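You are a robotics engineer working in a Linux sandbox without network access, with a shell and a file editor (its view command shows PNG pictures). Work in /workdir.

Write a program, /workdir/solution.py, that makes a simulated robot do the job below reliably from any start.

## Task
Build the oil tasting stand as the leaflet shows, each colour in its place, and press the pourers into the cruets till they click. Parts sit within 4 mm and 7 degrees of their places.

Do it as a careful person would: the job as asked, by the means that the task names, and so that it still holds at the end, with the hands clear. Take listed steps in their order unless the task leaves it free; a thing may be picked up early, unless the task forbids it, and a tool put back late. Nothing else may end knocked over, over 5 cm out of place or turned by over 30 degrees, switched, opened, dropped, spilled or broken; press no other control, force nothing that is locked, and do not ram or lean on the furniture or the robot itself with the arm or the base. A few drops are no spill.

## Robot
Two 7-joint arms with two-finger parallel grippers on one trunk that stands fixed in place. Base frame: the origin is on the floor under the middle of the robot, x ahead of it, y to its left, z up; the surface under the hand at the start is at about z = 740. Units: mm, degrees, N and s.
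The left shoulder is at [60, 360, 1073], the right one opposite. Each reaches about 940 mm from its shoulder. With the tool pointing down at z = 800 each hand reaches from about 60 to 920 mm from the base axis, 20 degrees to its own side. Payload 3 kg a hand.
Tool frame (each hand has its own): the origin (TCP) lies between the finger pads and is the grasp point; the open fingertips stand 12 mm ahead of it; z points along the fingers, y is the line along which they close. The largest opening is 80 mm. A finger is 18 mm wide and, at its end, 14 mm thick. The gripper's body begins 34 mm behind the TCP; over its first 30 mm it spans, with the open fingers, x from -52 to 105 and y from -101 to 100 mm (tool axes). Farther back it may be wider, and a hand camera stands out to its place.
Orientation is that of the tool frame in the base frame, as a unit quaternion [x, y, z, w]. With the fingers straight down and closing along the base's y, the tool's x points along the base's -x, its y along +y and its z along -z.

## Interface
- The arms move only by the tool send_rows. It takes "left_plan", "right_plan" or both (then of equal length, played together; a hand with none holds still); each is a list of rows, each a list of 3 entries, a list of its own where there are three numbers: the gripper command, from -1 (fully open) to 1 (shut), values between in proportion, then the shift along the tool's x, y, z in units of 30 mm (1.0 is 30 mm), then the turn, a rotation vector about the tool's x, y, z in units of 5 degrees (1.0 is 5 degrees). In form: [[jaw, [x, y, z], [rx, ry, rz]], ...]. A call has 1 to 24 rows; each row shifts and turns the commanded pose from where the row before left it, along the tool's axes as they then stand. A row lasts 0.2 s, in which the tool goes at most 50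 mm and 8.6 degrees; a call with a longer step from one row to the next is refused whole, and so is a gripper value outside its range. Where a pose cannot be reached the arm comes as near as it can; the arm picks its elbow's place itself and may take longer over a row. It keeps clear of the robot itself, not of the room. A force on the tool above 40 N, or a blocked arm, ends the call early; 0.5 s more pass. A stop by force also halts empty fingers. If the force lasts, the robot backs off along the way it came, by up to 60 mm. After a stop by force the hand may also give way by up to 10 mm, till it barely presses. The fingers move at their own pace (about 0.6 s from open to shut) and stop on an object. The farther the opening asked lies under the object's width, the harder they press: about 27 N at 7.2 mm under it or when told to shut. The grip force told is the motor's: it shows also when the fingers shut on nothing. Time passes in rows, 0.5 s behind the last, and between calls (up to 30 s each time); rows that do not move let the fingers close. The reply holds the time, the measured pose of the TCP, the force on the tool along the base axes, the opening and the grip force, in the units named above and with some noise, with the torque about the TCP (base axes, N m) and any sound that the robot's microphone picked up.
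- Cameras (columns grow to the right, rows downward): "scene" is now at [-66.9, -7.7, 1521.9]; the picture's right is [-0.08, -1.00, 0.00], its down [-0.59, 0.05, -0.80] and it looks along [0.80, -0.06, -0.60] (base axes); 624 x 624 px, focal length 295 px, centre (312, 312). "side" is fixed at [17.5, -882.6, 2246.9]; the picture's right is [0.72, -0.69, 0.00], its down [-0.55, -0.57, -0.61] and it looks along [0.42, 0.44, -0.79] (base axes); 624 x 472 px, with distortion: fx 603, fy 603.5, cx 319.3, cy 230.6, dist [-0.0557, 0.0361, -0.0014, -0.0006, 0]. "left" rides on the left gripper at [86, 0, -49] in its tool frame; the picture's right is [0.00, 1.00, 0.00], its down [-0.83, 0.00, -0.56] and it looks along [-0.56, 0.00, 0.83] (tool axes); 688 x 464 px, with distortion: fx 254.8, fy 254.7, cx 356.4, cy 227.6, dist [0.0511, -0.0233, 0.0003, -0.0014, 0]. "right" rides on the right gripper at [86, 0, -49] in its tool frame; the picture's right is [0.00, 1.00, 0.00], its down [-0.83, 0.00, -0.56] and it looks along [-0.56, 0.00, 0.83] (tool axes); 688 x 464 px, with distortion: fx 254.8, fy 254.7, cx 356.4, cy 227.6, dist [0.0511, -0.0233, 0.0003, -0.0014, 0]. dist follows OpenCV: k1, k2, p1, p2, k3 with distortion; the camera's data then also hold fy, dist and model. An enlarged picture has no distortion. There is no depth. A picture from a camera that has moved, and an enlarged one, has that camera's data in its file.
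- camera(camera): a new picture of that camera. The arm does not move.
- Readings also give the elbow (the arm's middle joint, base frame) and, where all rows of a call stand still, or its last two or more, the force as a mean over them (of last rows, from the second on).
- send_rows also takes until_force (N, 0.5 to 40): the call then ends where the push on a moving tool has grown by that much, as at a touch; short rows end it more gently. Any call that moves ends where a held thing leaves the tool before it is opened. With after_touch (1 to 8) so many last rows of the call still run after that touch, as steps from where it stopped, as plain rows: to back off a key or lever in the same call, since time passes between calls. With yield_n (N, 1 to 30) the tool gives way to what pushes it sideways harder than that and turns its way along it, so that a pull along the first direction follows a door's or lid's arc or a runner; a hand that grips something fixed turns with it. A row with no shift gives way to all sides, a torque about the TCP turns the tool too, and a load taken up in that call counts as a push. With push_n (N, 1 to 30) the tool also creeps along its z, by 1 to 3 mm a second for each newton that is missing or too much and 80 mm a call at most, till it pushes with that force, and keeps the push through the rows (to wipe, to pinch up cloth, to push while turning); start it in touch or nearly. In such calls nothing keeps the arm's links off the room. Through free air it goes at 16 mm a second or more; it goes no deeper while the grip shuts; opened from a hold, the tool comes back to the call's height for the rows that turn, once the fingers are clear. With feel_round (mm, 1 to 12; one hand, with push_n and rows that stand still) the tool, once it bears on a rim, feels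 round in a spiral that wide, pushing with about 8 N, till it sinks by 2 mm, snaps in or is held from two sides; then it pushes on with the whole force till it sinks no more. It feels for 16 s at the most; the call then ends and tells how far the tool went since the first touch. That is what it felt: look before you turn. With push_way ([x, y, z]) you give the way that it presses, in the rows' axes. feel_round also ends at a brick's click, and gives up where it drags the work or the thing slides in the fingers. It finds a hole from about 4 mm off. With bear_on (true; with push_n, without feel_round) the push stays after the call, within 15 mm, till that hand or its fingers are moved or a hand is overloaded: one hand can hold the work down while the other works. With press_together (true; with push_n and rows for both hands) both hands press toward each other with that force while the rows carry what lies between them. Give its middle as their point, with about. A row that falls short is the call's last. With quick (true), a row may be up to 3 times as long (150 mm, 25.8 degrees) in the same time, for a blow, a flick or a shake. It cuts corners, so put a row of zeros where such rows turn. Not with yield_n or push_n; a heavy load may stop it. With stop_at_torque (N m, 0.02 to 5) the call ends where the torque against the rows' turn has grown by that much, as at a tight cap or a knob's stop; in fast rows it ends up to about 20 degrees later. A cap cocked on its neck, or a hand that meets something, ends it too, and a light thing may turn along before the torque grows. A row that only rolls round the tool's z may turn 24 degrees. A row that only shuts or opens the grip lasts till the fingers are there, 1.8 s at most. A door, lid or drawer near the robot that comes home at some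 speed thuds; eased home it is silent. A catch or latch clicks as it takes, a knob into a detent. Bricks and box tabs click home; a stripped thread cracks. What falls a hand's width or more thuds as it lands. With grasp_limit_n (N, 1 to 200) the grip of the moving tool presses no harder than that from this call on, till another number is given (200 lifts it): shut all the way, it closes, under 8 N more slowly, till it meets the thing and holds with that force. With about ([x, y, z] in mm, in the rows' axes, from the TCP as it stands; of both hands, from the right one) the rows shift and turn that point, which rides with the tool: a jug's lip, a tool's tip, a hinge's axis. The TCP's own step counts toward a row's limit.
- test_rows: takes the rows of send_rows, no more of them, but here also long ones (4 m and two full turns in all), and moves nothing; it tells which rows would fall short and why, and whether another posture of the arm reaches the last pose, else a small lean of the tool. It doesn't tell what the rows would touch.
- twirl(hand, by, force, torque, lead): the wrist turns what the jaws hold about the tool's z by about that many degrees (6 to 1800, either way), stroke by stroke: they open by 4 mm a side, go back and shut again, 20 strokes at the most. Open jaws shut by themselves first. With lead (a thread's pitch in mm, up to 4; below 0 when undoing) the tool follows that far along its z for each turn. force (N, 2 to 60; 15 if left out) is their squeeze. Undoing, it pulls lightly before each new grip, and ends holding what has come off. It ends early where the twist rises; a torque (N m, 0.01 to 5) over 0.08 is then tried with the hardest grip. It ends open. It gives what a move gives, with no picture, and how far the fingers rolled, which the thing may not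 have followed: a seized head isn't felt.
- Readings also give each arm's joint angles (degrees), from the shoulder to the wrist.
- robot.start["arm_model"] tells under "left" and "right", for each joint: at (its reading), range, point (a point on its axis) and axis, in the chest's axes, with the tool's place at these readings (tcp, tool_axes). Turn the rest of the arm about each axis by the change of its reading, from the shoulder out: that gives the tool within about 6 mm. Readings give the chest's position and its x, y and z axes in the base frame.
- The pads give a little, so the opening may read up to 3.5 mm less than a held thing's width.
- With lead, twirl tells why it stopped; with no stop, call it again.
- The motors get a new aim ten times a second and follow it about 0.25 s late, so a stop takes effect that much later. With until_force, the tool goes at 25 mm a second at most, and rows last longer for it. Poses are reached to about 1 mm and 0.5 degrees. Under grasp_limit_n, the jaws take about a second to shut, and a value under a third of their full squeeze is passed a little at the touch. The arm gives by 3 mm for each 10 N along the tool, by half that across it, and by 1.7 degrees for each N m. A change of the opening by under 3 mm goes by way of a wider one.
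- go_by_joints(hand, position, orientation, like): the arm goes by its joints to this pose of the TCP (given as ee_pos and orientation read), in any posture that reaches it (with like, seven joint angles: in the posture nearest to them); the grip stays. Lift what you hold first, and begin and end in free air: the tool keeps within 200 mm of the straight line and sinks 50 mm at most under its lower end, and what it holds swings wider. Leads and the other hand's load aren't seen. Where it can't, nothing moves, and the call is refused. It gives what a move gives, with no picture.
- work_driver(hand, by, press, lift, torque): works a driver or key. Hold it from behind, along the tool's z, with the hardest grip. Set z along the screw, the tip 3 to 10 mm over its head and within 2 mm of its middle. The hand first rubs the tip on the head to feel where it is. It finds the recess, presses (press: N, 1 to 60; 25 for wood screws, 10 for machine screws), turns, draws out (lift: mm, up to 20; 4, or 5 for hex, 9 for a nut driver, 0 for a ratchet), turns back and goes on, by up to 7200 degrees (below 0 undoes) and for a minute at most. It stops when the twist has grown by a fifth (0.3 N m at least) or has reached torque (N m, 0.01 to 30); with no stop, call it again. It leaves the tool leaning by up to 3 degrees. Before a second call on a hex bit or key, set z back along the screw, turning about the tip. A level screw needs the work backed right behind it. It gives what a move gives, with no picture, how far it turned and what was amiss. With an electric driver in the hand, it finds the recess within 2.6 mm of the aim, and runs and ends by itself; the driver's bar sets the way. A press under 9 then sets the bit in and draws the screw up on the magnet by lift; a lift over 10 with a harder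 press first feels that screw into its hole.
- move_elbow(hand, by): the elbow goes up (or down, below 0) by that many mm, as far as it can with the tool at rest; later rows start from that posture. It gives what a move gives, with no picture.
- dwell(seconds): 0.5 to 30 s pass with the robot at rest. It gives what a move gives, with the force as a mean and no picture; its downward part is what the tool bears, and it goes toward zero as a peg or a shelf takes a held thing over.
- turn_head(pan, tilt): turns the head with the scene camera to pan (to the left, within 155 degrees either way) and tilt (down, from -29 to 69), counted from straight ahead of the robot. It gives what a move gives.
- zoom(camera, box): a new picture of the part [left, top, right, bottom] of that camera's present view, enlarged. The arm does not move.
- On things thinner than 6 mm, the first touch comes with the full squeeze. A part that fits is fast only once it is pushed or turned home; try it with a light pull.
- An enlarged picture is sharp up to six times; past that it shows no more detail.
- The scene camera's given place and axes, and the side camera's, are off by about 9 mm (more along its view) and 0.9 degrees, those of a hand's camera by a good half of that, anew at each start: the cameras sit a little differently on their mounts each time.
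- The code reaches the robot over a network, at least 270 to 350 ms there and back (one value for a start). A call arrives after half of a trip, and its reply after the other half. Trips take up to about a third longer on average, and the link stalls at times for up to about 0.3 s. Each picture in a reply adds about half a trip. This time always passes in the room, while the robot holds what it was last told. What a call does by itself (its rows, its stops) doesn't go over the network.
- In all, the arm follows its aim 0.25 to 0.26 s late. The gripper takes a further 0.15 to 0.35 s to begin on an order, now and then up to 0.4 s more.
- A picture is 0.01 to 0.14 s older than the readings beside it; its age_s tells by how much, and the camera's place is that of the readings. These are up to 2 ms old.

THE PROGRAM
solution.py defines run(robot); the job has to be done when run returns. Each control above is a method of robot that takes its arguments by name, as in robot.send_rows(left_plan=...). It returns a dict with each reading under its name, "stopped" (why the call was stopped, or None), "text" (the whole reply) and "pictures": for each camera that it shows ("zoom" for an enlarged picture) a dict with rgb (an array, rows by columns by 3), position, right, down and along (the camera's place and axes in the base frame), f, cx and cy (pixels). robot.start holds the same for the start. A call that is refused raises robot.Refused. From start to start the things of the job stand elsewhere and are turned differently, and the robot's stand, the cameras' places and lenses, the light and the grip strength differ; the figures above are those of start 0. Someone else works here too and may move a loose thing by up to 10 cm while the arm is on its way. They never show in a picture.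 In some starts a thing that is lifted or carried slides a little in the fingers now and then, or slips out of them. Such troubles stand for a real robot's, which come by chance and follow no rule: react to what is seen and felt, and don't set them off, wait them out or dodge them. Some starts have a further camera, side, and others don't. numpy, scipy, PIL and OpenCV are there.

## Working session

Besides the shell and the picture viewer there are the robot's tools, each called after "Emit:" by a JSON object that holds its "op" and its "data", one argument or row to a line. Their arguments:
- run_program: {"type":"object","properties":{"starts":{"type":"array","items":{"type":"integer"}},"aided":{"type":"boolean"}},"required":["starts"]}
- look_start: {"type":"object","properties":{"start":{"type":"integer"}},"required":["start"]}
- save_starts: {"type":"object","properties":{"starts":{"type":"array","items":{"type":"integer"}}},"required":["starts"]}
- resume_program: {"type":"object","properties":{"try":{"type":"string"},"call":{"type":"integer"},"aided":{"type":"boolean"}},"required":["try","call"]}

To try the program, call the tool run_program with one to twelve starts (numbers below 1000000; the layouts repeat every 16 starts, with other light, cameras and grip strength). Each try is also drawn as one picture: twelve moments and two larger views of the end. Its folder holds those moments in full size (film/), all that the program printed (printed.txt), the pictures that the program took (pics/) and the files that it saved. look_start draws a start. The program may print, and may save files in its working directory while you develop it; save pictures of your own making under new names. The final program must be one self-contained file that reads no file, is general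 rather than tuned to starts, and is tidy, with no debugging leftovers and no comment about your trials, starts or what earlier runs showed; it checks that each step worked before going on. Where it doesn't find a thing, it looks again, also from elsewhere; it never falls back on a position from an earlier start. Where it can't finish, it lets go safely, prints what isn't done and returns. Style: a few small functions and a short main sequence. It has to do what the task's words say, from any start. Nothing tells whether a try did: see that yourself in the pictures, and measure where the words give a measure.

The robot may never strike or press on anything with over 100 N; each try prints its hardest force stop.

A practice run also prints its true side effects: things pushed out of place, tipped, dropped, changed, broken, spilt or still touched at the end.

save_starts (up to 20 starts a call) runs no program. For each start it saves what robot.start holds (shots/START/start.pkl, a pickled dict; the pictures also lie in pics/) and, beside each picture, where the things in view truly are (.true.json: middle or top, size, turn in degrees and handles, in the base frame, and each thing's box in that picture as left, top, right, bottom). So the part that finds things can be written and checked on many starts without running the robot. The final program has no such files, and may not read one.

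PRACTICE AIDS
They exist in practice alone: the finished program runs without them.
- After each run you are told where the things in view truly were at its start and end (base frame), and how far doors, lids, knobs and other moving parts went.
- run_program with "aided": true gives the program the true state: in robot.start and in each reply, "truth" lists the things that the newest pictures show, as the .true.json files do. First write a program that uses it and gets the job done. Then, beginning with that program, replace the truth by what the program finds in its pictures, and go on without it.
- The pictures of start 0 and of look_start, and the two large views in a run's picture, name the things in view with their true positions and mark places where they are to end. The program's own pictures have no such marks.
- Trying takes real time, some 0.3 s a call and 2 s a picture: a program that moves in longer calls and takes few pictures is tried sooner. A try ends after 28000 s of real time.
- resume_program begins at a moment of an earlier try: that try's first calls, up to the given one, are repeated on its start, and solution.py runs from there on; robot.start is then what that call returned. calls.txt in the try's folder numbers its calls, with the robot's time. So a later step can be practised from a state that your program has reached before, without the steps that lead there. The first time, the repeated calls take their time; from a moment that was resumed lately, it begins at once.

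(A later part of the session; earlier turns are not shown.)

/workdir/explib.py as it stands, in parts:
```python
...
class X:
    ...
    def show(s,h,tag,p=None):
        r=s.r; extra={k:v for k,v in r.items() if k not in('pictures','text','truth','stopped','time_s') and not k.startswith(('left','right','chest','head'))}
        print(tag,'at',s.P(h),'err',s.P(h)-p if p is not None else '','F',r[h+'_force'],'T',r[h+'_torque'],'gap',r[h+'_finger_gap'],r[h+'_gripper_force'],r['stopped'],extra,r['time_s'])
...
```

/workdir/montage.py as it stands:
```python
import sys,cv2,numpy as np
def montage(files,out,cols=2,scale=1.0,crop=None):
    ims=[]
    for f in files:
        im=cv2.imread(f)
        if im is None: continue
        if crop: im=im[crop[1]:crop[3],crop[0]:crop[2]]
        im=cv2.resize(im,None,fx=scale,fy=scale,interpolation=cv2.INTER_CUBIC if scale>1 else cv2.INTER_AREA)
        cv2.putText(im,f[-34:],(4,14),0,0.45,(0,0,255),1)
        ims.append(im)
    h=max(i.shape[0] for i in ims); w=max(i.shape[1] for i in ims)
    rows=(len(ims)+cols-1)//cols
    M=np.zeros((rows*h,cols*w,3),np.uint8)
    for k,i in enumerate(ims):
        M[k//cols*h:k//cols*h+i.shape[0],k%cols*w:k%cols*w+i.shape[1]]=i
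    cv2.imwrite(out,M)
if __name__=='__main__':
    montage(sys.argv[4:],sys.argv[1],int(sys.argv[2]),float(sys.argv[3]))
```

Emit:
{"op": "run_program", "data": {
  "starts": [0],
  "aided": true
}}

```text
start 0: the program ran to its end; ended at 69 s after 48 calls; force stops 0; side effects: none; picture: runs/006_start0/film.png
truly, at the start (base frame, mm): oak post middle [848.0, 141.0, 782.0], turned -98.0 degrees; oak post middle [883.0, -281.0, 782.0], turned -118.0 degrees; cruet rail middle [883.0, -76.0, 757.0], turned -92.0 degrees; lemon oil cruet middle [827.0, 255.0, 797.0], turned -85.0 degrees; dipping dish middle [695.0, -300.0, 755.0], turned -79.0 degrees; lemon tile middle [740.0, -465.0, 765.0], turned -90.0 degrees; basil oil cruet middle [668.0, 295.0, 797.0], turned -106.0 degrees; dipping dish middle [572.0, -210.0, 755.0], turned -115.0 degrees; basil tile middle [640.0, -465.0, 765.0], turned -90.0 degrees; chilli oil cruet middle [836.0, 407.0, 797.0], turned -83.0 degrees; dipping dish middle [766.0, -381.0, 755.0], turned -80.0 degrees; chilli tile middle [790.0, -465.0, 765.0], turned -90.0 degrees; garlic oil cruet middle [766.0, 386.0, 797.0], turned -90.0 degrees; dipping dish middle [609.0, -314.0, 755.0], turned -100.0 degrees; garlic tile middle [690.0, -465.0, 765.0], turned -90.0 degrees; tasting sign middle [865.0, -385.0, 855.0], turned -90.0 degrees
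truly, at the end (base frame, mm): oak post middle [848.0, 141.0, 782.0], turned -98.0 degrees; oak post middle [883.0, -281.0, 782.0], turned -118.0 degrees; cruet rail middle [883.0, -76.0, 757.0], turned -92.0 degrees; lemon oil cruet middle [827.0, 255.0, 797.0], turned -85.0 degrees; dipping dish middle [695.0, -300.0, 755.0], turned -79.0 degrees; lemon tile middle [740.0, -465.0, 765.0], turned -90.0 degrees; basil oil cruet middle [668.0, 295.0, 797.0], turned -106.0 degrees; dipping dish middle [572.0, -210.0, 755.0], turned -115.0 degrees; basil tile middle [639.0, -17.0, 770.0], turned -90.0 degrees; chilli oil cruet middle [836.0, 407.0, 797.0], turned -83.0 degrees; dipping dish middle [766.0, -381.0, 755.0], turned -80.0 degrees; chilli tile middle [790.0, -465.0, 765.0], turned -90.0 degrees; garlic oil cruet middle [766.0, 386.0, 797.0], turned -90.0 degrees; dipping dish middle [609.0, -314.0, 755.0], turned -100.0 degrees; garlic tile middle [690.0, -465.0, 765.0], turned -90.0 degrees; tasting sign middle [865.0, -385.0, 855.0], turned -90.0 degrees
.5 804.6] err [ 1.3 -1.5  1.6] F [0.1, -0.8, 0.0] T [-0.03, -0.03, -0.01] gap 43.9 27.6 None {} 56.6
move at [638.7 -17.  802.8] err [-1.3 -1.  -0.2] F [0.7, -0.1, 0.4] T [-0.01, -0.01, 0.0] gap 43.9 26.9 None {} 57.9
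   truth basil tile [639.0, -17.0, 788.0] -90.0 0
move at [638.6 -18.3 798.7] err [-1.4 -2.3 23.7] F [-0.9, -0.5, -0.1] T [0.01, 0.01, -0.02] gap 43.9 26.9 stopped in row 3 (right hand): the force on the tool changed by as much as was asked; the commanded pose now lies on the row's line, as far along as the tool got {'stopped in row 3 (right hand)': "the force on the tool changed by as much as was asked; the commanded pose now lies on the row's line, as far along as the tool got"} 59.8
   truth basil tile [639.0, -18.0, 784.0] -90.0 0
feel at [638.7 -16.7 784.5] err  F [0.1, -0.3, 0.8] T [0.02, -0.01, 0.0] gap 43.9 26.9 stopped in row 3 (right hand): it sank and bears again, or is held from two sides; the commanded pose is now the measured one {'the right tool went since the first touch': [0.4, 1.6, -13.9], 'stopped in row 3 (right hand)': 'it sank and bears again, or is held from two sides; the commanded pose is now the measured one'} 65.1
time_s: 65.1
left_ee_pos: [561.4, 419.6, 1051.2]
left_orientation: [0.976, 0.001, 0.217, -0.003]
left_force: [0.4, 0.1, 0.5]
left_mean force: [-0.05, 0.06, 0.23]
left_torque: [0.01, -0.01, 0.02]
left_finger_gap: 79.5
left_gripper_force: 0.0
left_joint angles: [23.3, -17.2, -31.6, 147.0, -13.7, 23.3, -177.6]
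left_elbow: [55.1, 411.0, 1393.6]
right_ee_pos: [638.7, -16.7, 784.5]
right_orientation: [0.956, -0.001, 0.295, 0.002]
right_force: [0.1, -0.3, 0.8]
right_mean force: [0.08, -0.42, 5.73]
right_torque: [0.02, -0.01, 0.0]
right_finger_gap: 43.9
right_gripper_force: 26.9
right_joint angles: [70.2, 53.6, -33.2, 111.1, 41.5, -1.6, -167.5]
right_elbow: [201.1, -97.4, 1205.5]
right joints allow a turn about the tool's z of: [310.0, -130.0]
the right tool went since the first touch: [0.4, 1.6, -13.9]
chest position: [-0.2, -0.1, 1072.9]
chest axes: [[1.0, 0.0, 0.0], [0.0, 1.0, 0.0], [0.0, 0.0, 1.0]]
head pan, tilt: [-4.5, 36.6]
stopped in row 3 (right hand): it sank and bears again, or is held from two sides; the commanded pose is now the measured one
grip at [638.8 -16.7 784.5] err  F [-0.5, 0.0, 1.0] T [-0.01, 0.01, -0.01] gap 55.4 0.1 None {} 66.6
move at [639.6 -16.4 844.5] err [0.8 0.3 0. ] F [-0.3, 0.4, 0.2] T [-0.04, -0.02, 0.0] gap 55.4 0.0 None {} 68.1
   truth basil tile [639.0, -17.0, 770.0] -90.0 0
```

```bash
cd /workdir; head -42 runs/006_start0/printed.txt | cut -c1-150; cat > showlog.py <<'E'
import pickle,cv2,sys
from montage import *
L=pickle.load(open(sys.argv[1],'rb')); idx=eval(sys.argv[4]) if len(sys.argv)>4 else range(len(L))
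for i in idx: cv2.imwrite(f"v/l{i}_{L[i]['tag']}.png",L[i]['pic']['rgb'][:,:,::-1])
montage([f"v/l{i}_{L[i]['tag']}.png" for i in idx],'v/a.png',int(sys.argv[2]),float(sys.argv[3]))
E
python3 showlog.py runs/006_start0/log.pkl 3 0.75
```

```text
move at [ 498.4  400.9 1048.7] err [-1.6  0.9 -1.3] F [0.1, 0.2, -0.3] T [0.02, -0.01, 0.0] gap 79.5 0.0 None {} 3.1
move at [ 561.6  419.7 1051.3] err [ 1.6 -0.3  1.3] F [0.3, -0.4, -0.1] T [-0.01, -0.01, -0.04] gap 79.5 0.0 None {} 6.5
move at [ 559.8 -400.2 1000.6] err [-0.2 -0.2  0.6] F [0.1, -0.8, -0.4] T [-0.01, 0.0, 0.0] gap 79.8 0.0 None {} 9.9
move at [ 640.3 -464.7  900.3] err [0.3 0.3 0.3] F [-0.5, 0.2, 0.1] T [-0.03, 0.02, 0.0] gap 64.1 0.1 None {} 13.2
dwell at [ 640.1 -464.8  899.8] err  F [-0.1, -0.7, 0.2] T [-0.02, -0.01, 0.0] gap 64.1 0.0 None {} 14.5
dwell at [ 640.1 -464.8  899.8] err  F [-0.6, 1.1, -0.4] T [-0.01, 0.01, 0.0] gap 64.1 0.0 None {} 15.9
dwell at [ 640.1 -464.8  899.8] err  F [-0.1, -0.2, 0.5] T [-0.03, 0.0, 0.03] gap 64.1 0.1 None {} 17.2
dwell at [ 640.1 -464.8  899.8] err  F [-0.1, -0.5, -0.3] T [0.01, 0.02, 0.0] gap 64.1 0.0 None {} 18.6
move at [ 640.1 -464.8  899.8] err [-0.3  0.   0. ] F [0.2, 0.0, -0.4] T [-0.04, 0.03, -0.02] gap 64.1 0.1 None {} 19.6
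move at [ 640.1 -464.8  899.8] err [-0.3  0.   0. ] F [0.2, -0.6, 0.6] T [-0.02, -0.01, -0.01] gap 64.1 0.0 None {} 20.8
move at [ 640.1 -464.8  899.8] err [-0.3  0.   0. ] F [-0.7, -0.9, -0.1] T [0.03, 0.02, -0.03] gap 64.1 0.0 None {} 21.8
move at [ 640.8 -465.9  899.8] err [ 0.4 -1.1  0. ] F [-0.3, -0.3, 0.1] T [0.0, 0.01, 0.01] gap 64.1 0.1 None {} 22.9
move at [ 641.  -465.9  900.8] err [0.5 0.  1. ] F [-0.3, 0.0, -0.1] T [0.01, 0.03, -0.01] gap 64.1 0.0 None {} 23.9
move at [ 639.9 -465.8  900.9] err [-0.8  0.1  0.1] F [-0.3, 0.1, 0.0] T [0.01, -0.02, -0.02] gap 64.1 0.0 None {} 25.0
move at [ 639.9 -465.8  900.9] err [0.3 0.  0. ] F [0.8, -0.2, 0.8] T [-0.01, 0.0, 0.02] gap 64.1 0.0 None {} 26.1
move at [ 639.9 -465.8  900.9] err [0.3 0.  0. ] F [-0.2, 0.8, -0.3] T [0.0, -0.01, 0.01] gap 64.1 0.0 None {} 27.2
move at [ 641.4 -466.   900.9] err [ 0.5 -0.2  0. ] F [0.3, 0.5, -0.9] T [-0.01, 0.0, 0.0] gap 64.1 0.1 None {} 28.3
move at [ 642.3 -466.4  899.9] err [-0.1 -0.4 -1. ] F [-0.2, -1.2, 0.2] T [0.0, 0.04, 0.02] gap 64.1 0.1 None {} 29.4
move at [ 641.3 -466.1  900. ] err [0.  0.3 0.1] F [-0.1, -1.1, -0.1] T [-0.01, -0.01, -0.02] gap 64.1 0.0 None {} 30.4
move at [ 640.4 -466.1  900.2] err [0.1 0.  0.2] F [0.2, -0.4, -0.7] T [-0.02, -0.01, 0.04] gap 64.1 0.0 None {} 31.5
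move at [ 640.5 -465.   900.1] err [ 0.1  0.8 -0.1] F [1.0, 0.1, -0.6] T [0.01, -0.02, 0.01] gap 64.1 0.0 None {} 32.5
move at [ 640.5 -465.   900.1] err [ 0.  -0.3  0. ] F [1.0, -0.2, -0.4] T [0.0, 0.03, 0.01] gap 64.1 0.1 None {} 33.6
move at [ 639.6 -463.9  900. ] err [-0.9  0.8 -0.1] F [0.2, -0.4, 0.1] T [0.02, 0.01, -0.01] gap 64.1 0.0 None {} 34.7
move at [ 639.5 -463.9  900. ] err [-0.1  0.3  0. ] F [-0.2, -0.2, 0.4] T [-0.01, 0.0, -0.01] gap 64.1 0.1 None {} 35.7
move at [ 639.4 -464.9  900.9] err [-0.1 -0.7  0.9] F [-0.7, 0.1, -0.1] T [0.0, 0.01, 0.04] gap 64.1 0.0 None {} 36.8
move at [ 640.8 -465.2  899.9] err [ 1.4  0.  -1. ] F [-0.4, -1.0, 1.0] T [0.0, -0.02, -0.01] gap 64.1 0.0 None {} 37.9
move at [ 640.7 -463.9  900.3] err [-0.1  0.3  0.4] F [0.0, 0.6, 0.6] T [0.04, 0.01, 0.01] gap 64.1 0.0 None {} 39.0
move at [ 640.7 -464.   900.3] err [ 0.  -1.1  0. ] F [0.2, 0.3, -0.5] T [0.03, -0.03, 0.04] gap 64.1 0.0 None {} 40.1
move at [ 640.7 -464.   900.3] err [0. 1. 0.] F [-0.5, 0.5, 0.3] T [0.02, -0.02, 0.02] gap 64.1 0.0 None {} 41.1
move at [ 640.5 -465.7  900.1] err [-0.2 -0.7 -0.2] F [0.8, 0.7, -0.1] T [-0.01, -0.02, 0.02] gap 64.1 0.0 None {} 42.2
move at [ 640.8 -463.5  808.7] err [ 0.8  1.5 -1.3] F [-0.1, -0.1, 0.1] T [-0.02, 0.01, -0.01] gap 64.1 0.0 None {} 44.1
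move at [ 640.4 -466.2  810.8] err [ 0.4 -1.2  0.8] F [0.8, -0.7, 0.3] T [0.04, -0.01, -0.01] gap 64.1 0.0 None {} 45.9
move at [ 639.9 -464.1  779.2] err [-0.1  0.9 -0.8] F [-0.2, 0.3, -0.2] T [-0.04, -0.04, 0.0] gap 64.1 0.0 None {} 47.6
grip at [ 639.9 -464.3  779.4] err  F [-0.2, 0.0, -0.3] T [0.0, 0.0, -0.03] gap 43.9 27.5 None {} 49.5
move at [ 639.8 -465.9  839.2] err [-0.2 -0.9 -0.8] F [0.4, 0.4, -0.2] T [-0.02, 0.02, 0.0] gap 43.9 26.6 None {} 51.7
   truth basil tile [640.0, -466.0, 825.0] -90.0 0
move at [642.7 -10.2 841.6] err [2.7 5.8 1.6] F [-0.1, 0.0, -0.7] T [0.04, -0.05, -0.01] gap 43.9 27.4 None {} 55.2
move at [641.3 -17.5 804.6] err [ 1.3 -1.5  1.6] F [0.1, -0.8, 0.0] T [-0.03, -0.03, -0.01] gap 43.9 27.6 None {} 56.6
move at [638.7 -17.  802.8] err [-1.3 -1.  -0.2] F [0.7, -0.1, 0.4] T [-0.01, -0.01, 0.0] gap 43.9 26.9 None {} 57.9
   truth basil tile [639.0, -17.0, 788.0] -90.0 0
move at [638.6 -18.3 798.7] err [-1.4 -2.3 23.7] F [-0.9, -0.5, -0.1] T [0.01, 0.01, -0.02] gap 43.9 26.9 stopped in row 3 (right hand): the force on 
   truth basil tile [639.0, -18.0, 784.0] -90.0 0
```

View /workdir/v/a.png

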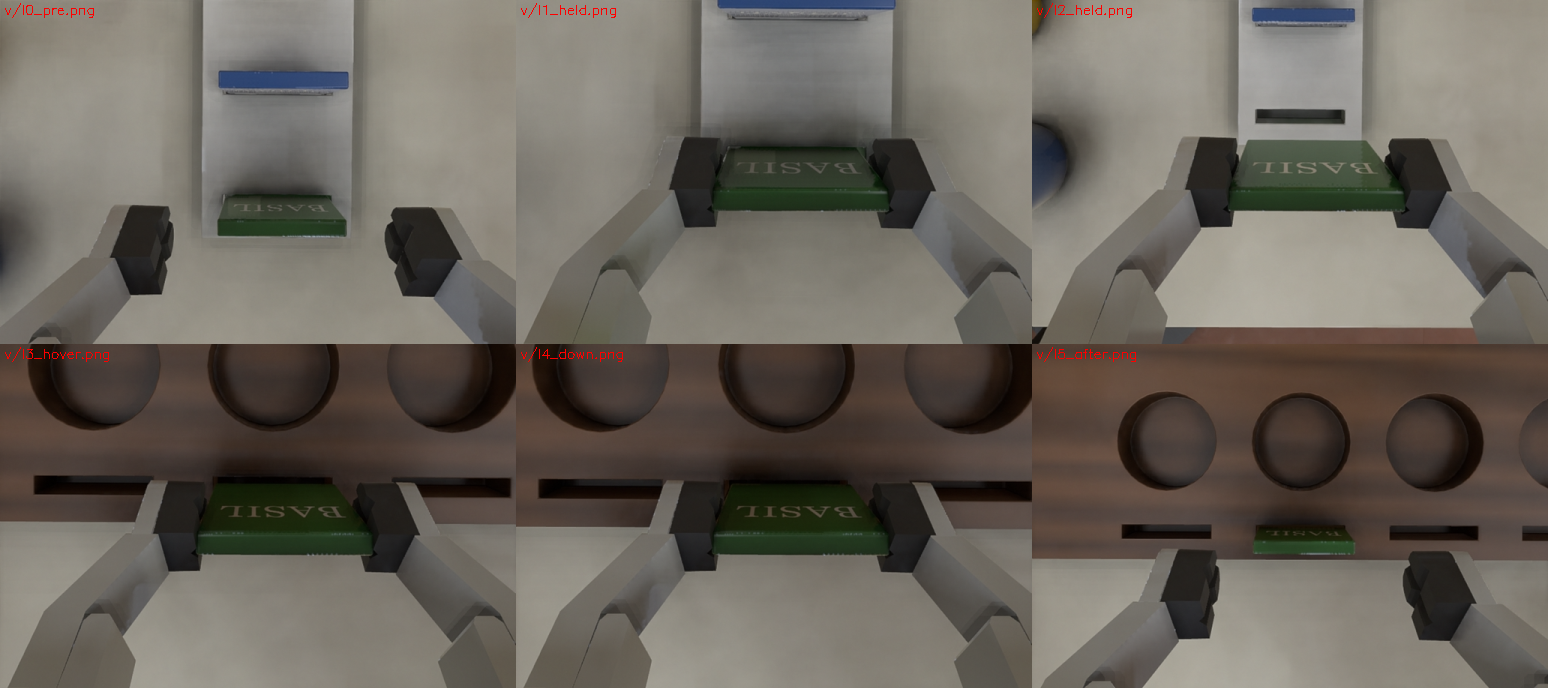

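```bash
mkdir -p /workdir/src; cd /workdir; cat > src/a_geometry.py <<'E'
"""Builds the oil tasting stand in the order of its leaflet. Lengths in mm, angles in degrees."""
import itertools

import cv2
import numpy as np
from scipy.optimize import least_squares
from scipy.spatial.transform import Rotation


class Trouble(Exception):
    """A step went wrong; the text says how."""


# ---------------------------------------------------------------- poses (4 x 4 matrices)

def shift(x=0.0, y=0.0, z=0.0):
    pose = np.eye(4)
    pose[:3, 3] = x, y, z
    return pose


def turn(x=0.0, y=0.0, z=0.0):
    pose = np.eye(4)
    pose[:3, :3] = cv2.Rodrigues(np.radians([x, y, z], dtype=float))[0]
    return pose


def nudge(six):
    return shift(*six[:3]) @ turn(*six[3:])


def inv(pose):
    return np.linalg.inv(pose)


def apply(pose, points):
    return points @ pose[:3, :3].T + pose[:3, 3]


def rotvec(pose):
    return Rotation.from_matrix(pose[:3, :3]).as_rotvec(degrees=True)


def heading(pose):
    return np.degrees(np.arctan2(pose[1, 0], pose[0, 0]))


def lean(pose):
    return np.degrees(np.arccos(np.clip(pose[2, 2], -1, 1)))


def wrap(angle, period=360):
    return (angle + period / 2) % period - period / 2


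def distance(a, b):
    return np.linalg.norm(a[:3, 3] - b[:3, 3])


def between(a, b, step, angle=8.0):
    """Evenly spaced poses from a (left out) to b."""
    spin = rotvec(inv(a) @ b)
    count = int(np.ceil(max(distance(a, b) / step, np.linalg.norm(spin) / angle, 1)))
    return [shift(*(b - a)[:3, 3] * t) @ a @ turn(*spin * t) for t in np.arange(1, count + 1) / count]


def attitude(azimuth, pitch):
    """Fingers down, then pitched toward the azimuth; the camera rides on the far side."""
    return turn(z=azimuth) @ turn(y=-pitch) @ turn(x=180)


# ---------------------------------------------------------------- shapes
# A solid is convex: a stack of level rings. A thing's origin is the middle of its foot,
# with x pointing away from the person who faces it.

def circle(radius, z, x=0.0, y=0.0):
    a = np.linspace(0, 2 * np.pi, 48, endpoint=False)
    return np.c_[x + radius * np.cos(a), y + radius * np.sin(a), np.full(len(a), z)]


def oblong(depth, width, z, x=0.0, y=0.0, bevel=0.0):
    a, b = depth / 2, width / 2
    half = [(a, bevel - b), (a, b - bevel), (a - bevel, b), (bevel - a, b)]
    return np.array([(x + s * u, y + s * v, z) for s in (1, -1) for u, v in half])


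def turned(*profile, x=0.0):
    return np.array([circle(radius, z, x) for radius, z in profile])


def block(depth, width, low, high, bevel=0.0):
    levels = (2 * bevel, low), (0, low + bevel), (0, high - bevel), (2 * bevel, high)
    return np.array([oblong(depth - cut, width - cut, z, bevel=bevel) for cut, z in levels])


def resample(ring, step):
    """Points at even steps round a closed polygon, and the side that each lies on."""
    sides = np.roll(ring, -1, 0) - ring
    lengths = np.linalg.norm(sides, axis=1)
    ends = np.cumsum(lengths)
    count = max(int(ends[-1] / step), 1)
    at = (np.arange(count) + 0.5) * ends[-1] / count
    side = np.minimum(np.searchsorted(ends, at), len(ring) - 1)
    share = 1 - (ends[side] - at) / np.maximum(lengths[side], 1e-9)
    return side, share


def on_ring(ring, side, share):
    return ring[side] + share[:, None] * (ring[(side + 1) % len(ring)] - ring[side])


class Shape:
    """Solids, and the rims of the holes in their top faces."""

    def __init__(self, solids, rims=(), step=5.0):
        self.solids, self.rims = solids, list(rims)
        self.corners = np.concatenate([solid.reshape(-1, 3) for solid in solids])
        self.height = self.corners[:, 2].max()
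        self.boxes = np.array([(solid.min((0, 1)), solid.max((0, 1))) for solid in solids])
        rings = [low + (high - low) * t for solid in solids for low, high in zip(solid, solid[1:])
                 for t in np.linspace(1, 0, int(np.abs(high - low).max() / step) + 1, endpoint=False)]
        self.skin = np.concatenate([on_ring(ring, *resample(ring, step)) for ring in rings])


LANES = (102, 34, -34, -102)
BOARD_TOP = 22.0
BOARD = Shape([block(188, 360, 0, BOARD_TOP)],
              [oblong(7.2, 45.2, BOARD_TOP, -80, y) for y in LANES]
              + [circle(24.9, BOARD_TOP, -34, y) for y in LANES]
              + [oblong(25, 25, BOARD_TOP, 36, y) for y in (156, -156)] + [oblong(14.8, 25, BOARD_TOP, 79)])
TILE = Shape([block(6, 44, 0, 40, 0.4)])
DISH = Shape([turned((23, 0), (24, 1), (24, 29), (23, 30))], [circle(20.5, 30)])
POST = Shape([block(24, 24, 0, 67, 0.8), turned((4, 67), (4, 81.5), (2.8, 84), (1, 85))])
RAIL = Shape([block(58, 344, 0, 10, 0.3)],
             [circle(23, 10, 0, y) for y in LANES] + [circle(4.8, 10, 0, y) for y in (156, -156)])
CRUET = Shape([turned((21, 0), (22, 1), (22, 76), (20, 84), (12, 96)), turned((12, 96), (12, 115))],
              [circle(7, 115)])
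POURER = Shape([turned((12, 0), (12, 12)), turned((4, 12), (2.3, 45))])
SIGN = Shape([block(14, 24, 0, 177, 0.8), block(8, 130, 177, 221, 0.4)])
E
cat > src/c_plan.py <<'E'


# ---------------------------------------------------------------- room for the hand

HAND_BOXES = np.array([
    [(-22, -102, -50), (22, 102, -34)], [(-32, -104, -98), (32, 104, -50)],      # palm
    [(-52, -16, -82), (-28, 16, -40)], [(-48, -92, -160), (48, 92, -98)],        # its back, flange
    [(72, -15, -72), (105, 15, -34)], [(30, -7, -84), (75, 7, -58)]], float)     # camera, its stalk
FINGER_BOXES = np.array([[(-9, 0, -7), (9, 14, 12)], [(-10, 8, -15), (10, 20, -7)],
                         [(-11, 6, -34), (11, 26.5, -15)]], float)
WRIST_BACK, WRIST_OFFSET, WRIST_RADIUS = 207.0, 88.0, 60.0
ARM_LENGTH = 712.0


def fingers(gap):
    one = FINGER_BOXES + (0, gap / 2, 0)
    return np.concatenate([one, np.sort(one * (1, -1, 1), axis=1)])


def box_distance(boxes, points):
    beyond = np.maximum(boxes[:, None, 0] - points, points - boxes[:, None, 1])
    return (np.linalg.norm(np.maximum(beyond, 0), axis=2) + np.minimum(beyond.max(2), 0)).min(initial=99.0)


def clearance(poses, gap, obstacles, load=None):
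    """The least distance of the hand, and of its load (shape, pose in the hand), from the obstacles' points."""
    boxes, least = np.concatenate([HAND_BOXES, fingers(gap)]), 99.0
    for pose in poses:
        points = apply(inv(pose), obstacles)
        ring = np.hypot(np.hypot(points[:, 0], points[:, 1]) - WRIST_OFFSET, points[:, 2] + WRIST_BACK)
        near = points[(np.abs(points - (25, 0, -70)) < (110, 135, 115)).all(1)]
        least = min(least, ring.min(initial=199.0) - WRIST_RADIUS, box_distance(boxes, near))
        if load:
            least = min(least, box_distance(load[0].boxes, apply(inv(load[1]), points)))
        if least < 0:
            break
    return least


def strain(shoulder, pose):
    """How awkward a pose is for the arm with this shoulder; infinite where it is out of reach."""
    x, y, z = apply(inv(pose), shoulder)
    stretch = np.hypot(np.hypot(x, y) - WRIST_OFFSET, z + WRIST_BACK)
    outward = pose[:2, 3] - shoulder[:2]
    azimuth = np.degrees(np.arctan2(pose[0, 1], -pose[1, 1]))
    roll = wrap(np.sign(shoulder[1]) * (azimuth - np.degrees(np.arctan2(outward[1], outward[0]))) - 60) + 60
    forward = np.degrees(np.arcsin(pose[:2, 2] @ outward / np.linalg.norm(outward)))
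    if stretch > ARM_LENGTH or not -28 < roll < 140 or forward > 25 + (np.linalg.norm(outward) - 480) / 10:
        return np.inf
    return max(stretch - 680, 0) / 8 + abs(roll - 10) / 50 + max(-roll - 10, 0) / 10
E
cat > plantest.py <<'E'
import json,time
exec(open('src/a_geometry.py').read()+open('src/c_plan.py').read())
S={'left':np.array([60,360,1073.]),'right':np.array([60,-360,1073.])}
def shape(n): return TILE if 'tile' in n else DISH if 'dish' in n else POST if 'post' in n else RAIL if 'rail' in n else SIGN if 'sign' in n else CRUET
for s in range(16):
    T=json.load(open(f'shots/{s}/pics/000_scene.true.json'))['things']
    P=[(t['name'],shape(t['name']),shift(*t['centre'][:2],t['foot_top_z'][0])@turn(z=t['yaw']+90)) for t in T]
    P+=[('pourer',POURER,shift(x,190,756)) for x in(610,666.7,723.3,780)]
    for n,sh,pose in P:
        if sh is not POST: continue
        h='left' if pose[1,3]>0 else 'right'
        obs=np.concatenate([apply(p,k.skin) for m,k,p in P if p is not pose and k not in(TILE,DISH)])
        out=[]
        for az in(0,90,180,270):
            for pt in range(-20,60,5):
                for low in(42,54):
                    G=pose@shift(z=low+12*np.cos(np.radians(pt))+9*abs(np.sin(np.radians(pt))))@attitude(az,pt)
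                    ps=[shift(z=d)@G for d in(0,15,30,45)]
                    st=max(strain(S[h],p) for p in ps)
                    if st<99: out.append((round(min(clearance(ps,44,obs),20),1),-round(st,1),az,pt,low))
        out.sort(reverse=True); print(s,h,pose[:2,3],round(heading(pose)),[tuple(float(v) for v in o) for o in out[:2]])
E
time python3 plantest.py
```

```text
0 left [848. 141.] -8 [(-3.1, -2.5, 0.0, 10.0, 54.0), (-5.2, -0.7, 0.0, 15.0, 54.0)]
0 right [ 883. -281.] -28 [(20.0, -0.5, 0.0, 55.0, 54.0), (20.0, -0.5, 0.0, 50.0, 54.0)]
1 left [850. 166.] -13 [(-6.0, -4.1, 0.0, 5.0, 54.0), (-7.0, -2.1, 0.0, 10.0, 54.0)]
1 right [ 878. -246.] 10 [(14.0, -0.2, 0.0, 55.0, 42.0), (7.0, -0.2, 0.0, 50.0, 42.0)]
2 left [829. 190.] 14 [(8.3, -0.3, 0.0, 45.0, 54.0), (7.3, -0.3, 0.0, 40.0, 54.0)]
2 right [ 831. -287.] -25 [(9.4, -0.4, 0.0, 55.0, 54.0), (9.3, -0.4, 0.0, 55.0, 42.0)]
3 left [836. 214.] -25 [(20.0, -2.3, 90.0, 40.0, 54.0), (20.0, -2.3, 90.0, 35.0, 54.0)]
3 right [ 893. -275.] -18 [(14.4, -0.3, 0.0, 55.0, 54.0), (14.3, -0.3, 0.0, 55.0, 42.0)]
4 left [900. 146.] 20 [(20.0, -1.5, 0.0, 55.0, 54.0), (20.0, -1.8, 0.0, 50.0, 54.0)]
4 right [ 820. -312.] -10 [(9.6, -0.1, 0.0, 55.0, 54.0), (9.5, -0.1, 0.0, 55.0, 42.0)]
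5 left [830. 179.] 14 [(-0.2, -3.5, 0.0, 0.0, 54.0), (-3.6, -1.7, 0.0, 5.0, 54.0)]
5 right [ 860. -269.] -12 [(20.0, -0.2, 0.0, 55.0, 54.0), (20.0, -0.2, 0.0, 55.0, 42.0)]
6 left [802. 264.] 26 [(8.5, -2.1, 0.0, -10.0, 54.0), (7.8, -4.1, 0.0, -15.0, 54.0)]
6 right [ 830. -262.] -25 [(20.0, -0.4, 0.0, 55.0, 54.0), (20.0, -0.4, 0.0, 55.0, 42.0)]
7 left [829. 180.] 24 [(14.1, -0.5, 0.0, 25.0, 54.0), (13.7, -0.5, 0.0, 20.0, 54.0)]
7 right [ 826. -346.] -36 [(2.0, -0.5, 0.0, 55.0, 54.0), (1.5, -0.5, 0.0, 55.0, 42.0)]
8 left [849. 195.] 10 [(4.9, -5.6, 90.0, -10.0, 54.0), (3.0, -5.0, 90.0, -15.0, 54.0)]
8 right [ 904. -286.] 30 [(-25.4, -2.2, 0.0, 55.0, 42.0), (-26.8, -2.2, 0.0, 55.0, 54.0)]
9 left [822. 173.] 20 [(20.0, -0.5, 0.0, 35.0, 54.0), (20.0, -0.5, 0.0, 30.0, 54.0)]
9 right [ 876. -281.] 26 [(9.5, -4.3, 270.0, 55.0, 54.0), (9.5, -5.1, 270.0, 25.0, 54.0)]
10 left [844. 186.] 15 [(20.0, -1.4, 0.0, 10.0, 54.0), (20.0, -3.2, 0.0, 5.0, 54.0)]
10 right [ 825. -269.] 2 [(20.0, -0.1, 0.0, 50.0, 54.0), (20.0, -0.1, 0.0, 50.0, 42.0)]
11 left [852. 200.] 29 [(9.1, -1.4, 0.0, 15.0, 54.0), (7.7, -0.6, 0.0, 20.0, 54.0)]
11 right [ 897. -264.] -14 [(14.0, -0.2, 0.0, 55.0, 42.0), (13.0, -0.2, 0.0, 50.0, 42.0)]
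12 left [728. 256.] -35 [(20.0, -2.3, 0.0, 15.0, 54.0), (20.0, -2.3, 0.0, 15.0, 42.0)]
12 right [ 902. -252.] 38 [(20.0, -4.6, 270.0, 55.0, 54.0), (20.0, -4.7, 270.0, 50.0, 54.0)]
13 left [836. 222.] -25 [(11.6, -2.4, 90.0, 20.0, 54.0), (11.4, -2.4, 90.0, 25.0, 42.0)]
13 right [ 890. -282.] -6 [(-4.1, -0.0, 0.0, 55.0, 54.0), (-4.1, -0.0, 0.0, 55.0, 42.0)]
14 left [840. 202.] 1 [(20.0, -0.0, 0.0, 20.0, 54.0), (20.0, -0.0, 0.0, 15.0, 54.0)]
14 right [ 820. -355.] -3 [(5.4, -5.5, 270.0, 50.0, 42.0), (0.3, -0.1, 0.0, 50.0, 42.0)]
15 left [799. 251.] -9 [(20.0, -0.2, 0.0, 35.0, 54.0), (19.4, -0.2, 0.0, 30.0, 54.0)]
15 right [ 846. -287.] -24 [(8.7, -0.4, 0.0, 20.0, 54.0), (7.7, -0.4, 0.0, 25.0, 54.0)]
real	0m5.151s
user	0m3.660s
sys	0m0.360s
```

```bash
cd /workdir; python3 - <<'E'
s=open('src/c_plan.py').read()
i=s.index('def clearance'); j=s.index('def strain')
s=s[:i]+'''def wrist_balls(shoulder):
    """Middles of the balls that the wrist may fill, for a shoulder given in the tool's frame."""
    toward = np.degrees(np.arctan2(shoulder[1], shoulder[0]))
    joint = np.array([(WRIST_OFFSET, y, -WRIST_BACK) for y in (-70, 0, 70)])
    return np.concatenate([apply(turn(z=toward + swing), joint) for swing in (-25, 25)] + [[(0, 0, -WRIST_BACK)]])


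def clearance(shoulder, poses, gap, obstacles, load=None):
    """The least distance of the hand, and of its load (shape, pose in the hand), from the obstacles' points."""
    boxes, least = np.concatenate([HAND_BOXES, fingers(gap)]), 99.0
    for pose in poses:
        points = apply(inv(pose), obstacles)
        near = points[(np.abs(points - (25, 0, -70)) < (110, 135, 115)).all(1)]
        wrist = cdist(wrist_balls(apply(inv(pose), shoulder)), points).min(initial=199.0) - WRIST_RADIUS
        least = min(least, wrist, box_distance(boxes, near))
        if load:
            least = min(least, box_distance(load[0].boxes, apply(inv(load[1]), points)))
        if least < 0:
            break
    return least


'''+s[j:]
s=s.replace("207.0, 88.0, 60.0","207.0, 88.0, 55.0")
open('src/c_plan.py','w').write(s)
s=open('src/a_geometry.py').read()
s=s.replace("from scipy.spatial.transform","from scipy.spatial.distance import cdist\nfrom scipy.spatial.transform")
open('src/a_geometry.py','w').write(s)
E
cat > plantest.py <<'E'
import json,time
exec(open('src/a_geometry.py').read()+open('src/c_plan.py').read())
S={'left':np.array([60,360,1073.]),'right':np.array([60,-360,1073.])}
def shape(n): return TILE if 'tile' in n else DISH if 'dish' in n else POST if 'post' in n else RAIL if 'rail' in n else SIGN if 'sign' in n else CRUET
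def best(h,pose,azs,lows,gap,obs,dy=0):
    out=[]
    for az in azs:
        for pt in range(0,60,5):
            for low in lows:
                G=pose@shift(0,dy,low+12*np.cos(np.radians(pt))+9*abs(np.sin(np.radians(pt))))@attitude(az,pt)
                ps=[shift(z=d)@G for d in(0,15,30)]
                st=max(strain(S[h],p) for p in ps)
                if st<99: out.append((round(min(clearance(S[h],ps,gap,obs),15)),-round(st+abs(pt-20)/20,1),az,pt,low))
    out.sort(reverse=True); return tuple(float(v) for v in out[0]) if out else None
for s in range(16):
    T=json.load(open(f'shots/{s}/pics/000_scene.true.json'))['things']
    P=[(t['name'],shape(t['name']),shift(*t['centre'][:2],t['foot_top_z'][0])@turn(z=t['yaw']+90)) for t in T]
    P+=[('pourer',POURER,shift(x,190,756)) for x in(610,666.7,723.3,780)]
    for n,sh,pose in P:
        h='left' if pose[1,3]>0 else 'right'
        def obs(gone): 
            o=np.concatenate([apply(p,k.skin) for m,k,p in P if p is not pose and k not in gone]); return o[np.linalg.norm(o[:,:2]-pose[:2,3],axis=1)<350]
        if sh is POST: b=best(h,pose,(0,90,180,270),(42,54),44,obs((TILE,DISH))); 
        if sh is POST and (b is None or b[0]<8): print(s,h,'post',b,'peg',best(h,pose,range(-90,270,15),(68.5,),30,obs((TILE,DISH))))
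        if sh is TILE: b=best(h,pose,(0,),(18,),60,obs(()))
        if sh is DISH: b=best(h,pose,range(-90,270,15),(13,),68,obs((TILE,)))
        if sh is CRUET: b=best(h,pose,range(-90,270,15),(96,),46,obs((TILE,DISH,POST,RAIL)))
        if sh in(TILE,DISH,CRUET) and (b is None or b[0]<8): print(s,n,pose[:2,3],b)
        if sh is RAIL: print(s,'rail',[best('right',pose,(0,),(1.5,),50,obs((TILE,DISH,POST)),dy) for dy in(0,-68)])
E
time python3 plantest.py
```

```text
0 left post (-3.0, -3.0, 0.0, 10.0, 54.0) peg (15.0, -1.1, 30.0, 30.0, 68.5)
0 rail [(15.0, -4.0, 0.0, 50.0, 1.5), (15.0, -1.3, 0.0, 40.0, 1.5)]
1 left post (-6.0, -4.8, 0.0, 5.0, 54.0) peg (15.0, -1.0, 45.0, 25.0, 68.5)
1 rail [(15.0, -5.5, 0.0, 50.0, 1.5), (15.0, -2.6, 0.0, 45.0, 1.5)]
2 left post (7.0, -1.3, 0.0, 40.0, 54.0) peg (15.0, -0.6, 15.0, 20.0, 68.5)
2 rail [(15.0, -4.2, 0.0, 50.0, 1.5), (15.0, -1.4, 0.0, 45.0, 1.5)]
2 dipping dish [ 801. -382.] (6.0, -1.5, -15.0, 45.0, 13.0)
3 rail [None, (15.0, -3.4, 0.0, 45.0, 1.5)]
3 lemon tile [ 740. -465.] (1.0, -0.9, 0.0, 30.0, 18.0)
4 rail [(15.0, -2.8, 0.0, 50.0, 1.5), (15.0, -0.9, 0.0, 35.0, 1.5)]
5 left post (0.0, -4.5, 0.0, 0.0, 54.0) peg (15.0, -2.0, 45.0, 30.0, 68.5)
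5 rail [(15.0, -2.6, 0.0, 45.0, 1.5), (15.0, -0.9, 0.0, 35.0, 1.5)]
6 left post (6.0, -3.0, 90.0, 5.0, 54.0) peg (15.0, -3.0, 90.0, 5.0, 68.5)
6 rail [(15.0, -4.1, 0.0, 50.0, 1.5), (15.0, -1.3, 0.0, 40.0, 1.5)]
7 right post (2.0, -2.3, 0.0, 55.0, 54.0) peg (13.0, -3.8, -45.0, 55.0, 68.5)
7 rail [(15.0, -4.1, 0.0, 45.0, 1.5), (15.0, -1.6, 0.0, 45.0, 1.5)]
8 left post (-3.0, -4.1, 0.0, 5.0, 54.0) peg (15.0, -2.6, 45.0, 40.0, 68.5)
8 right post (-25.0, -3.9, 0.0, 55.0, 42.0) peg (15.0, -3.4, -75.0, 55.0, 68.5)
8 rail [(15.0, -6.0, 0.0, 55.0, 1.5), (15.0, -2.8, 0.0, 45.0, 1.5)]
8 chilli tile [ 790. -465.] (4.0, -0.4, 0.0, 20.0, 18.0)
9 rail [(15.0, -3.8, 0.0, 50.0, 1.5), (15.0, -1.3, 0.0, 45.0, 1.5)]
9 dipping dish [ 810. -374.] (1.0, -2.3, 15.0, 50.0, 13.0)
10 rail [(15.0, -4.2, 0.0, 50.0, 1.5), (15.0, -1.4, 0.0, 45.0, 1.5)]
11 rail [(15.0, -5.1, 0.0, 45.0, 1.5), (15.0, -3.4, 0.0, 45.0, 1.5)]
12 rail [(15.0, -4.8, 0.0, 50.0, 1.5), (15.0, -1.5, 0.0, 45.0, 1.5)]
13 right post (-4.0, -1.8, 0.0, 55.0, 54.0) peg (15.0, -1.9, -30.0, 45.0, 68.5)
13 rail [(15.0, -4.9, 0.0, 50.0, 1.5), (15.0, -2.6, 0.0, 45.0, 1.5)]
13 garlic tile [ 690. -465.] (7.0, -0.9, 0.0, 30.0, 18.0)
14 right post (5.0, -6.8, 270.0, 50.0, 54.0) peg (12.0, -2.8, -60.0, 55.0, 68.5)
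14 rail [(15.0, -3.2, 0.0, 45.0, 1.5), (15.0, -1.1, 0.0, 40.0, 1.5)]
15 rail [(15.0, -5.1, 0.0, 50.0, 1.5), (15.0, -2.0, 0.0, 50.0, 1.5)]
15 chilli tile [ 790. -465.] (3.0, -0.4, 0.0, 20.0, 18.0)
real	0m30.936s
user	0m28.745s
sys	0m0.970s
```

```bash
cd /workdir; cat > colours.py <<'E'
import json,pickle,numpy as np,cv2,os
import matplotlib; matplotlib.use('Agg'); import matplotlib.pyplot as plt
C={}
for s in os.listdir('shots'):
    d=pickle.load(open(f'shots/{s}/start.pkl','rb'))
    for cam in('scene','left','right'):
        p=d['pictures'][cam]; im=p['rgb'].astype(np.float32); T=json.load(open(f'shots/{s}/pics/000_{cam}.true.json'))['things']
        def px(P):
            q=(np.array(P,float)-p['position'])@np.array([p['right'],p['down'],p['along']]).T; x=q[...,:2]/q[...,2:]
            if 'dist' in p: r2=(x*x).sum(-1,keepdims=True); x=x*(1+p['dist'][0]*r2+p['dist'][1]*r2*r2)
            uv=(x*p['f']+[p['cx'],p['cy']]).astype(int).reshape(-1,2); ok=(uv>=0).all(1)&(uv[:,0]<im.shape[1])&(uv[:,1]<im.shape[0]); return im[uv[ok,1],uv[ok,0]]
        tb=px([(x,y,740) for x in range(520,900,20) for y in range(-500,500,20)]); b=tb.sum(1); w=np.median(tb[(b>np.percentile(b,60))&(b<np.percentile(b,85))],0)
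        def add(n,v):
            if len(v): C.setdefault(n,[]).extend((v/w).tolist())
        add('board',px([(x,y,762) for x in(720,740,780) for y in(-150,-50,50)])); add('table',tb[::60])
        for t in T:
            if 'box' not in t: continue
            n=t['name']; c=np.array(t['centre'])
            if 'cruet' in n and 'rail' not in n: add(n.split()[0],px([c+[0,0,z] for z in(0,10,20,30)]))
            if 'tile' in n: add(n.split()[0],px([c+[0,y,15] for y in(-10,10)]))
            if 'post' in n: add('oak',px([c+[0,0,z] for z in(-15,0,15)]))
fig,ax=plt.subplots(1,2,figsize=(16,7))
for n,col in dict(board='k',table='gray',lemon='gold',basil='g',chilli='r',garlic='b',oak='orange').items():
    v=np.array(C[n],np.float32); h=cv2.cvtColor(v[None],cv2.COLOR_RGB2HSV)[0]; hue=(h[:,0]+40)%360-40
    ax[0].scatter(hue,h[:,1],s=4,c=col); ax[1].scatter(hue,h[:,2],s=4,c=col)
ax[1].set_xlim(-20,70); ax[0].set_xticks(range(-40,300,20)); ax[0].grid(); ax[1].grid(); plt.tight_layout(); plt.savefig('v/a.png',dpi=90)
E
python3 colours.py
```

```text
Traceback (most recent call last):
  File "/workdir/colours.py", line 2, in <module>
    import matplotlib; matplotlib.use('Agg'); import matplotlib.pyplot as plt
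    ^^^^^^^^^^^^^^^^^
ModuleNotFoundError: No module named 'matplotlib'
```

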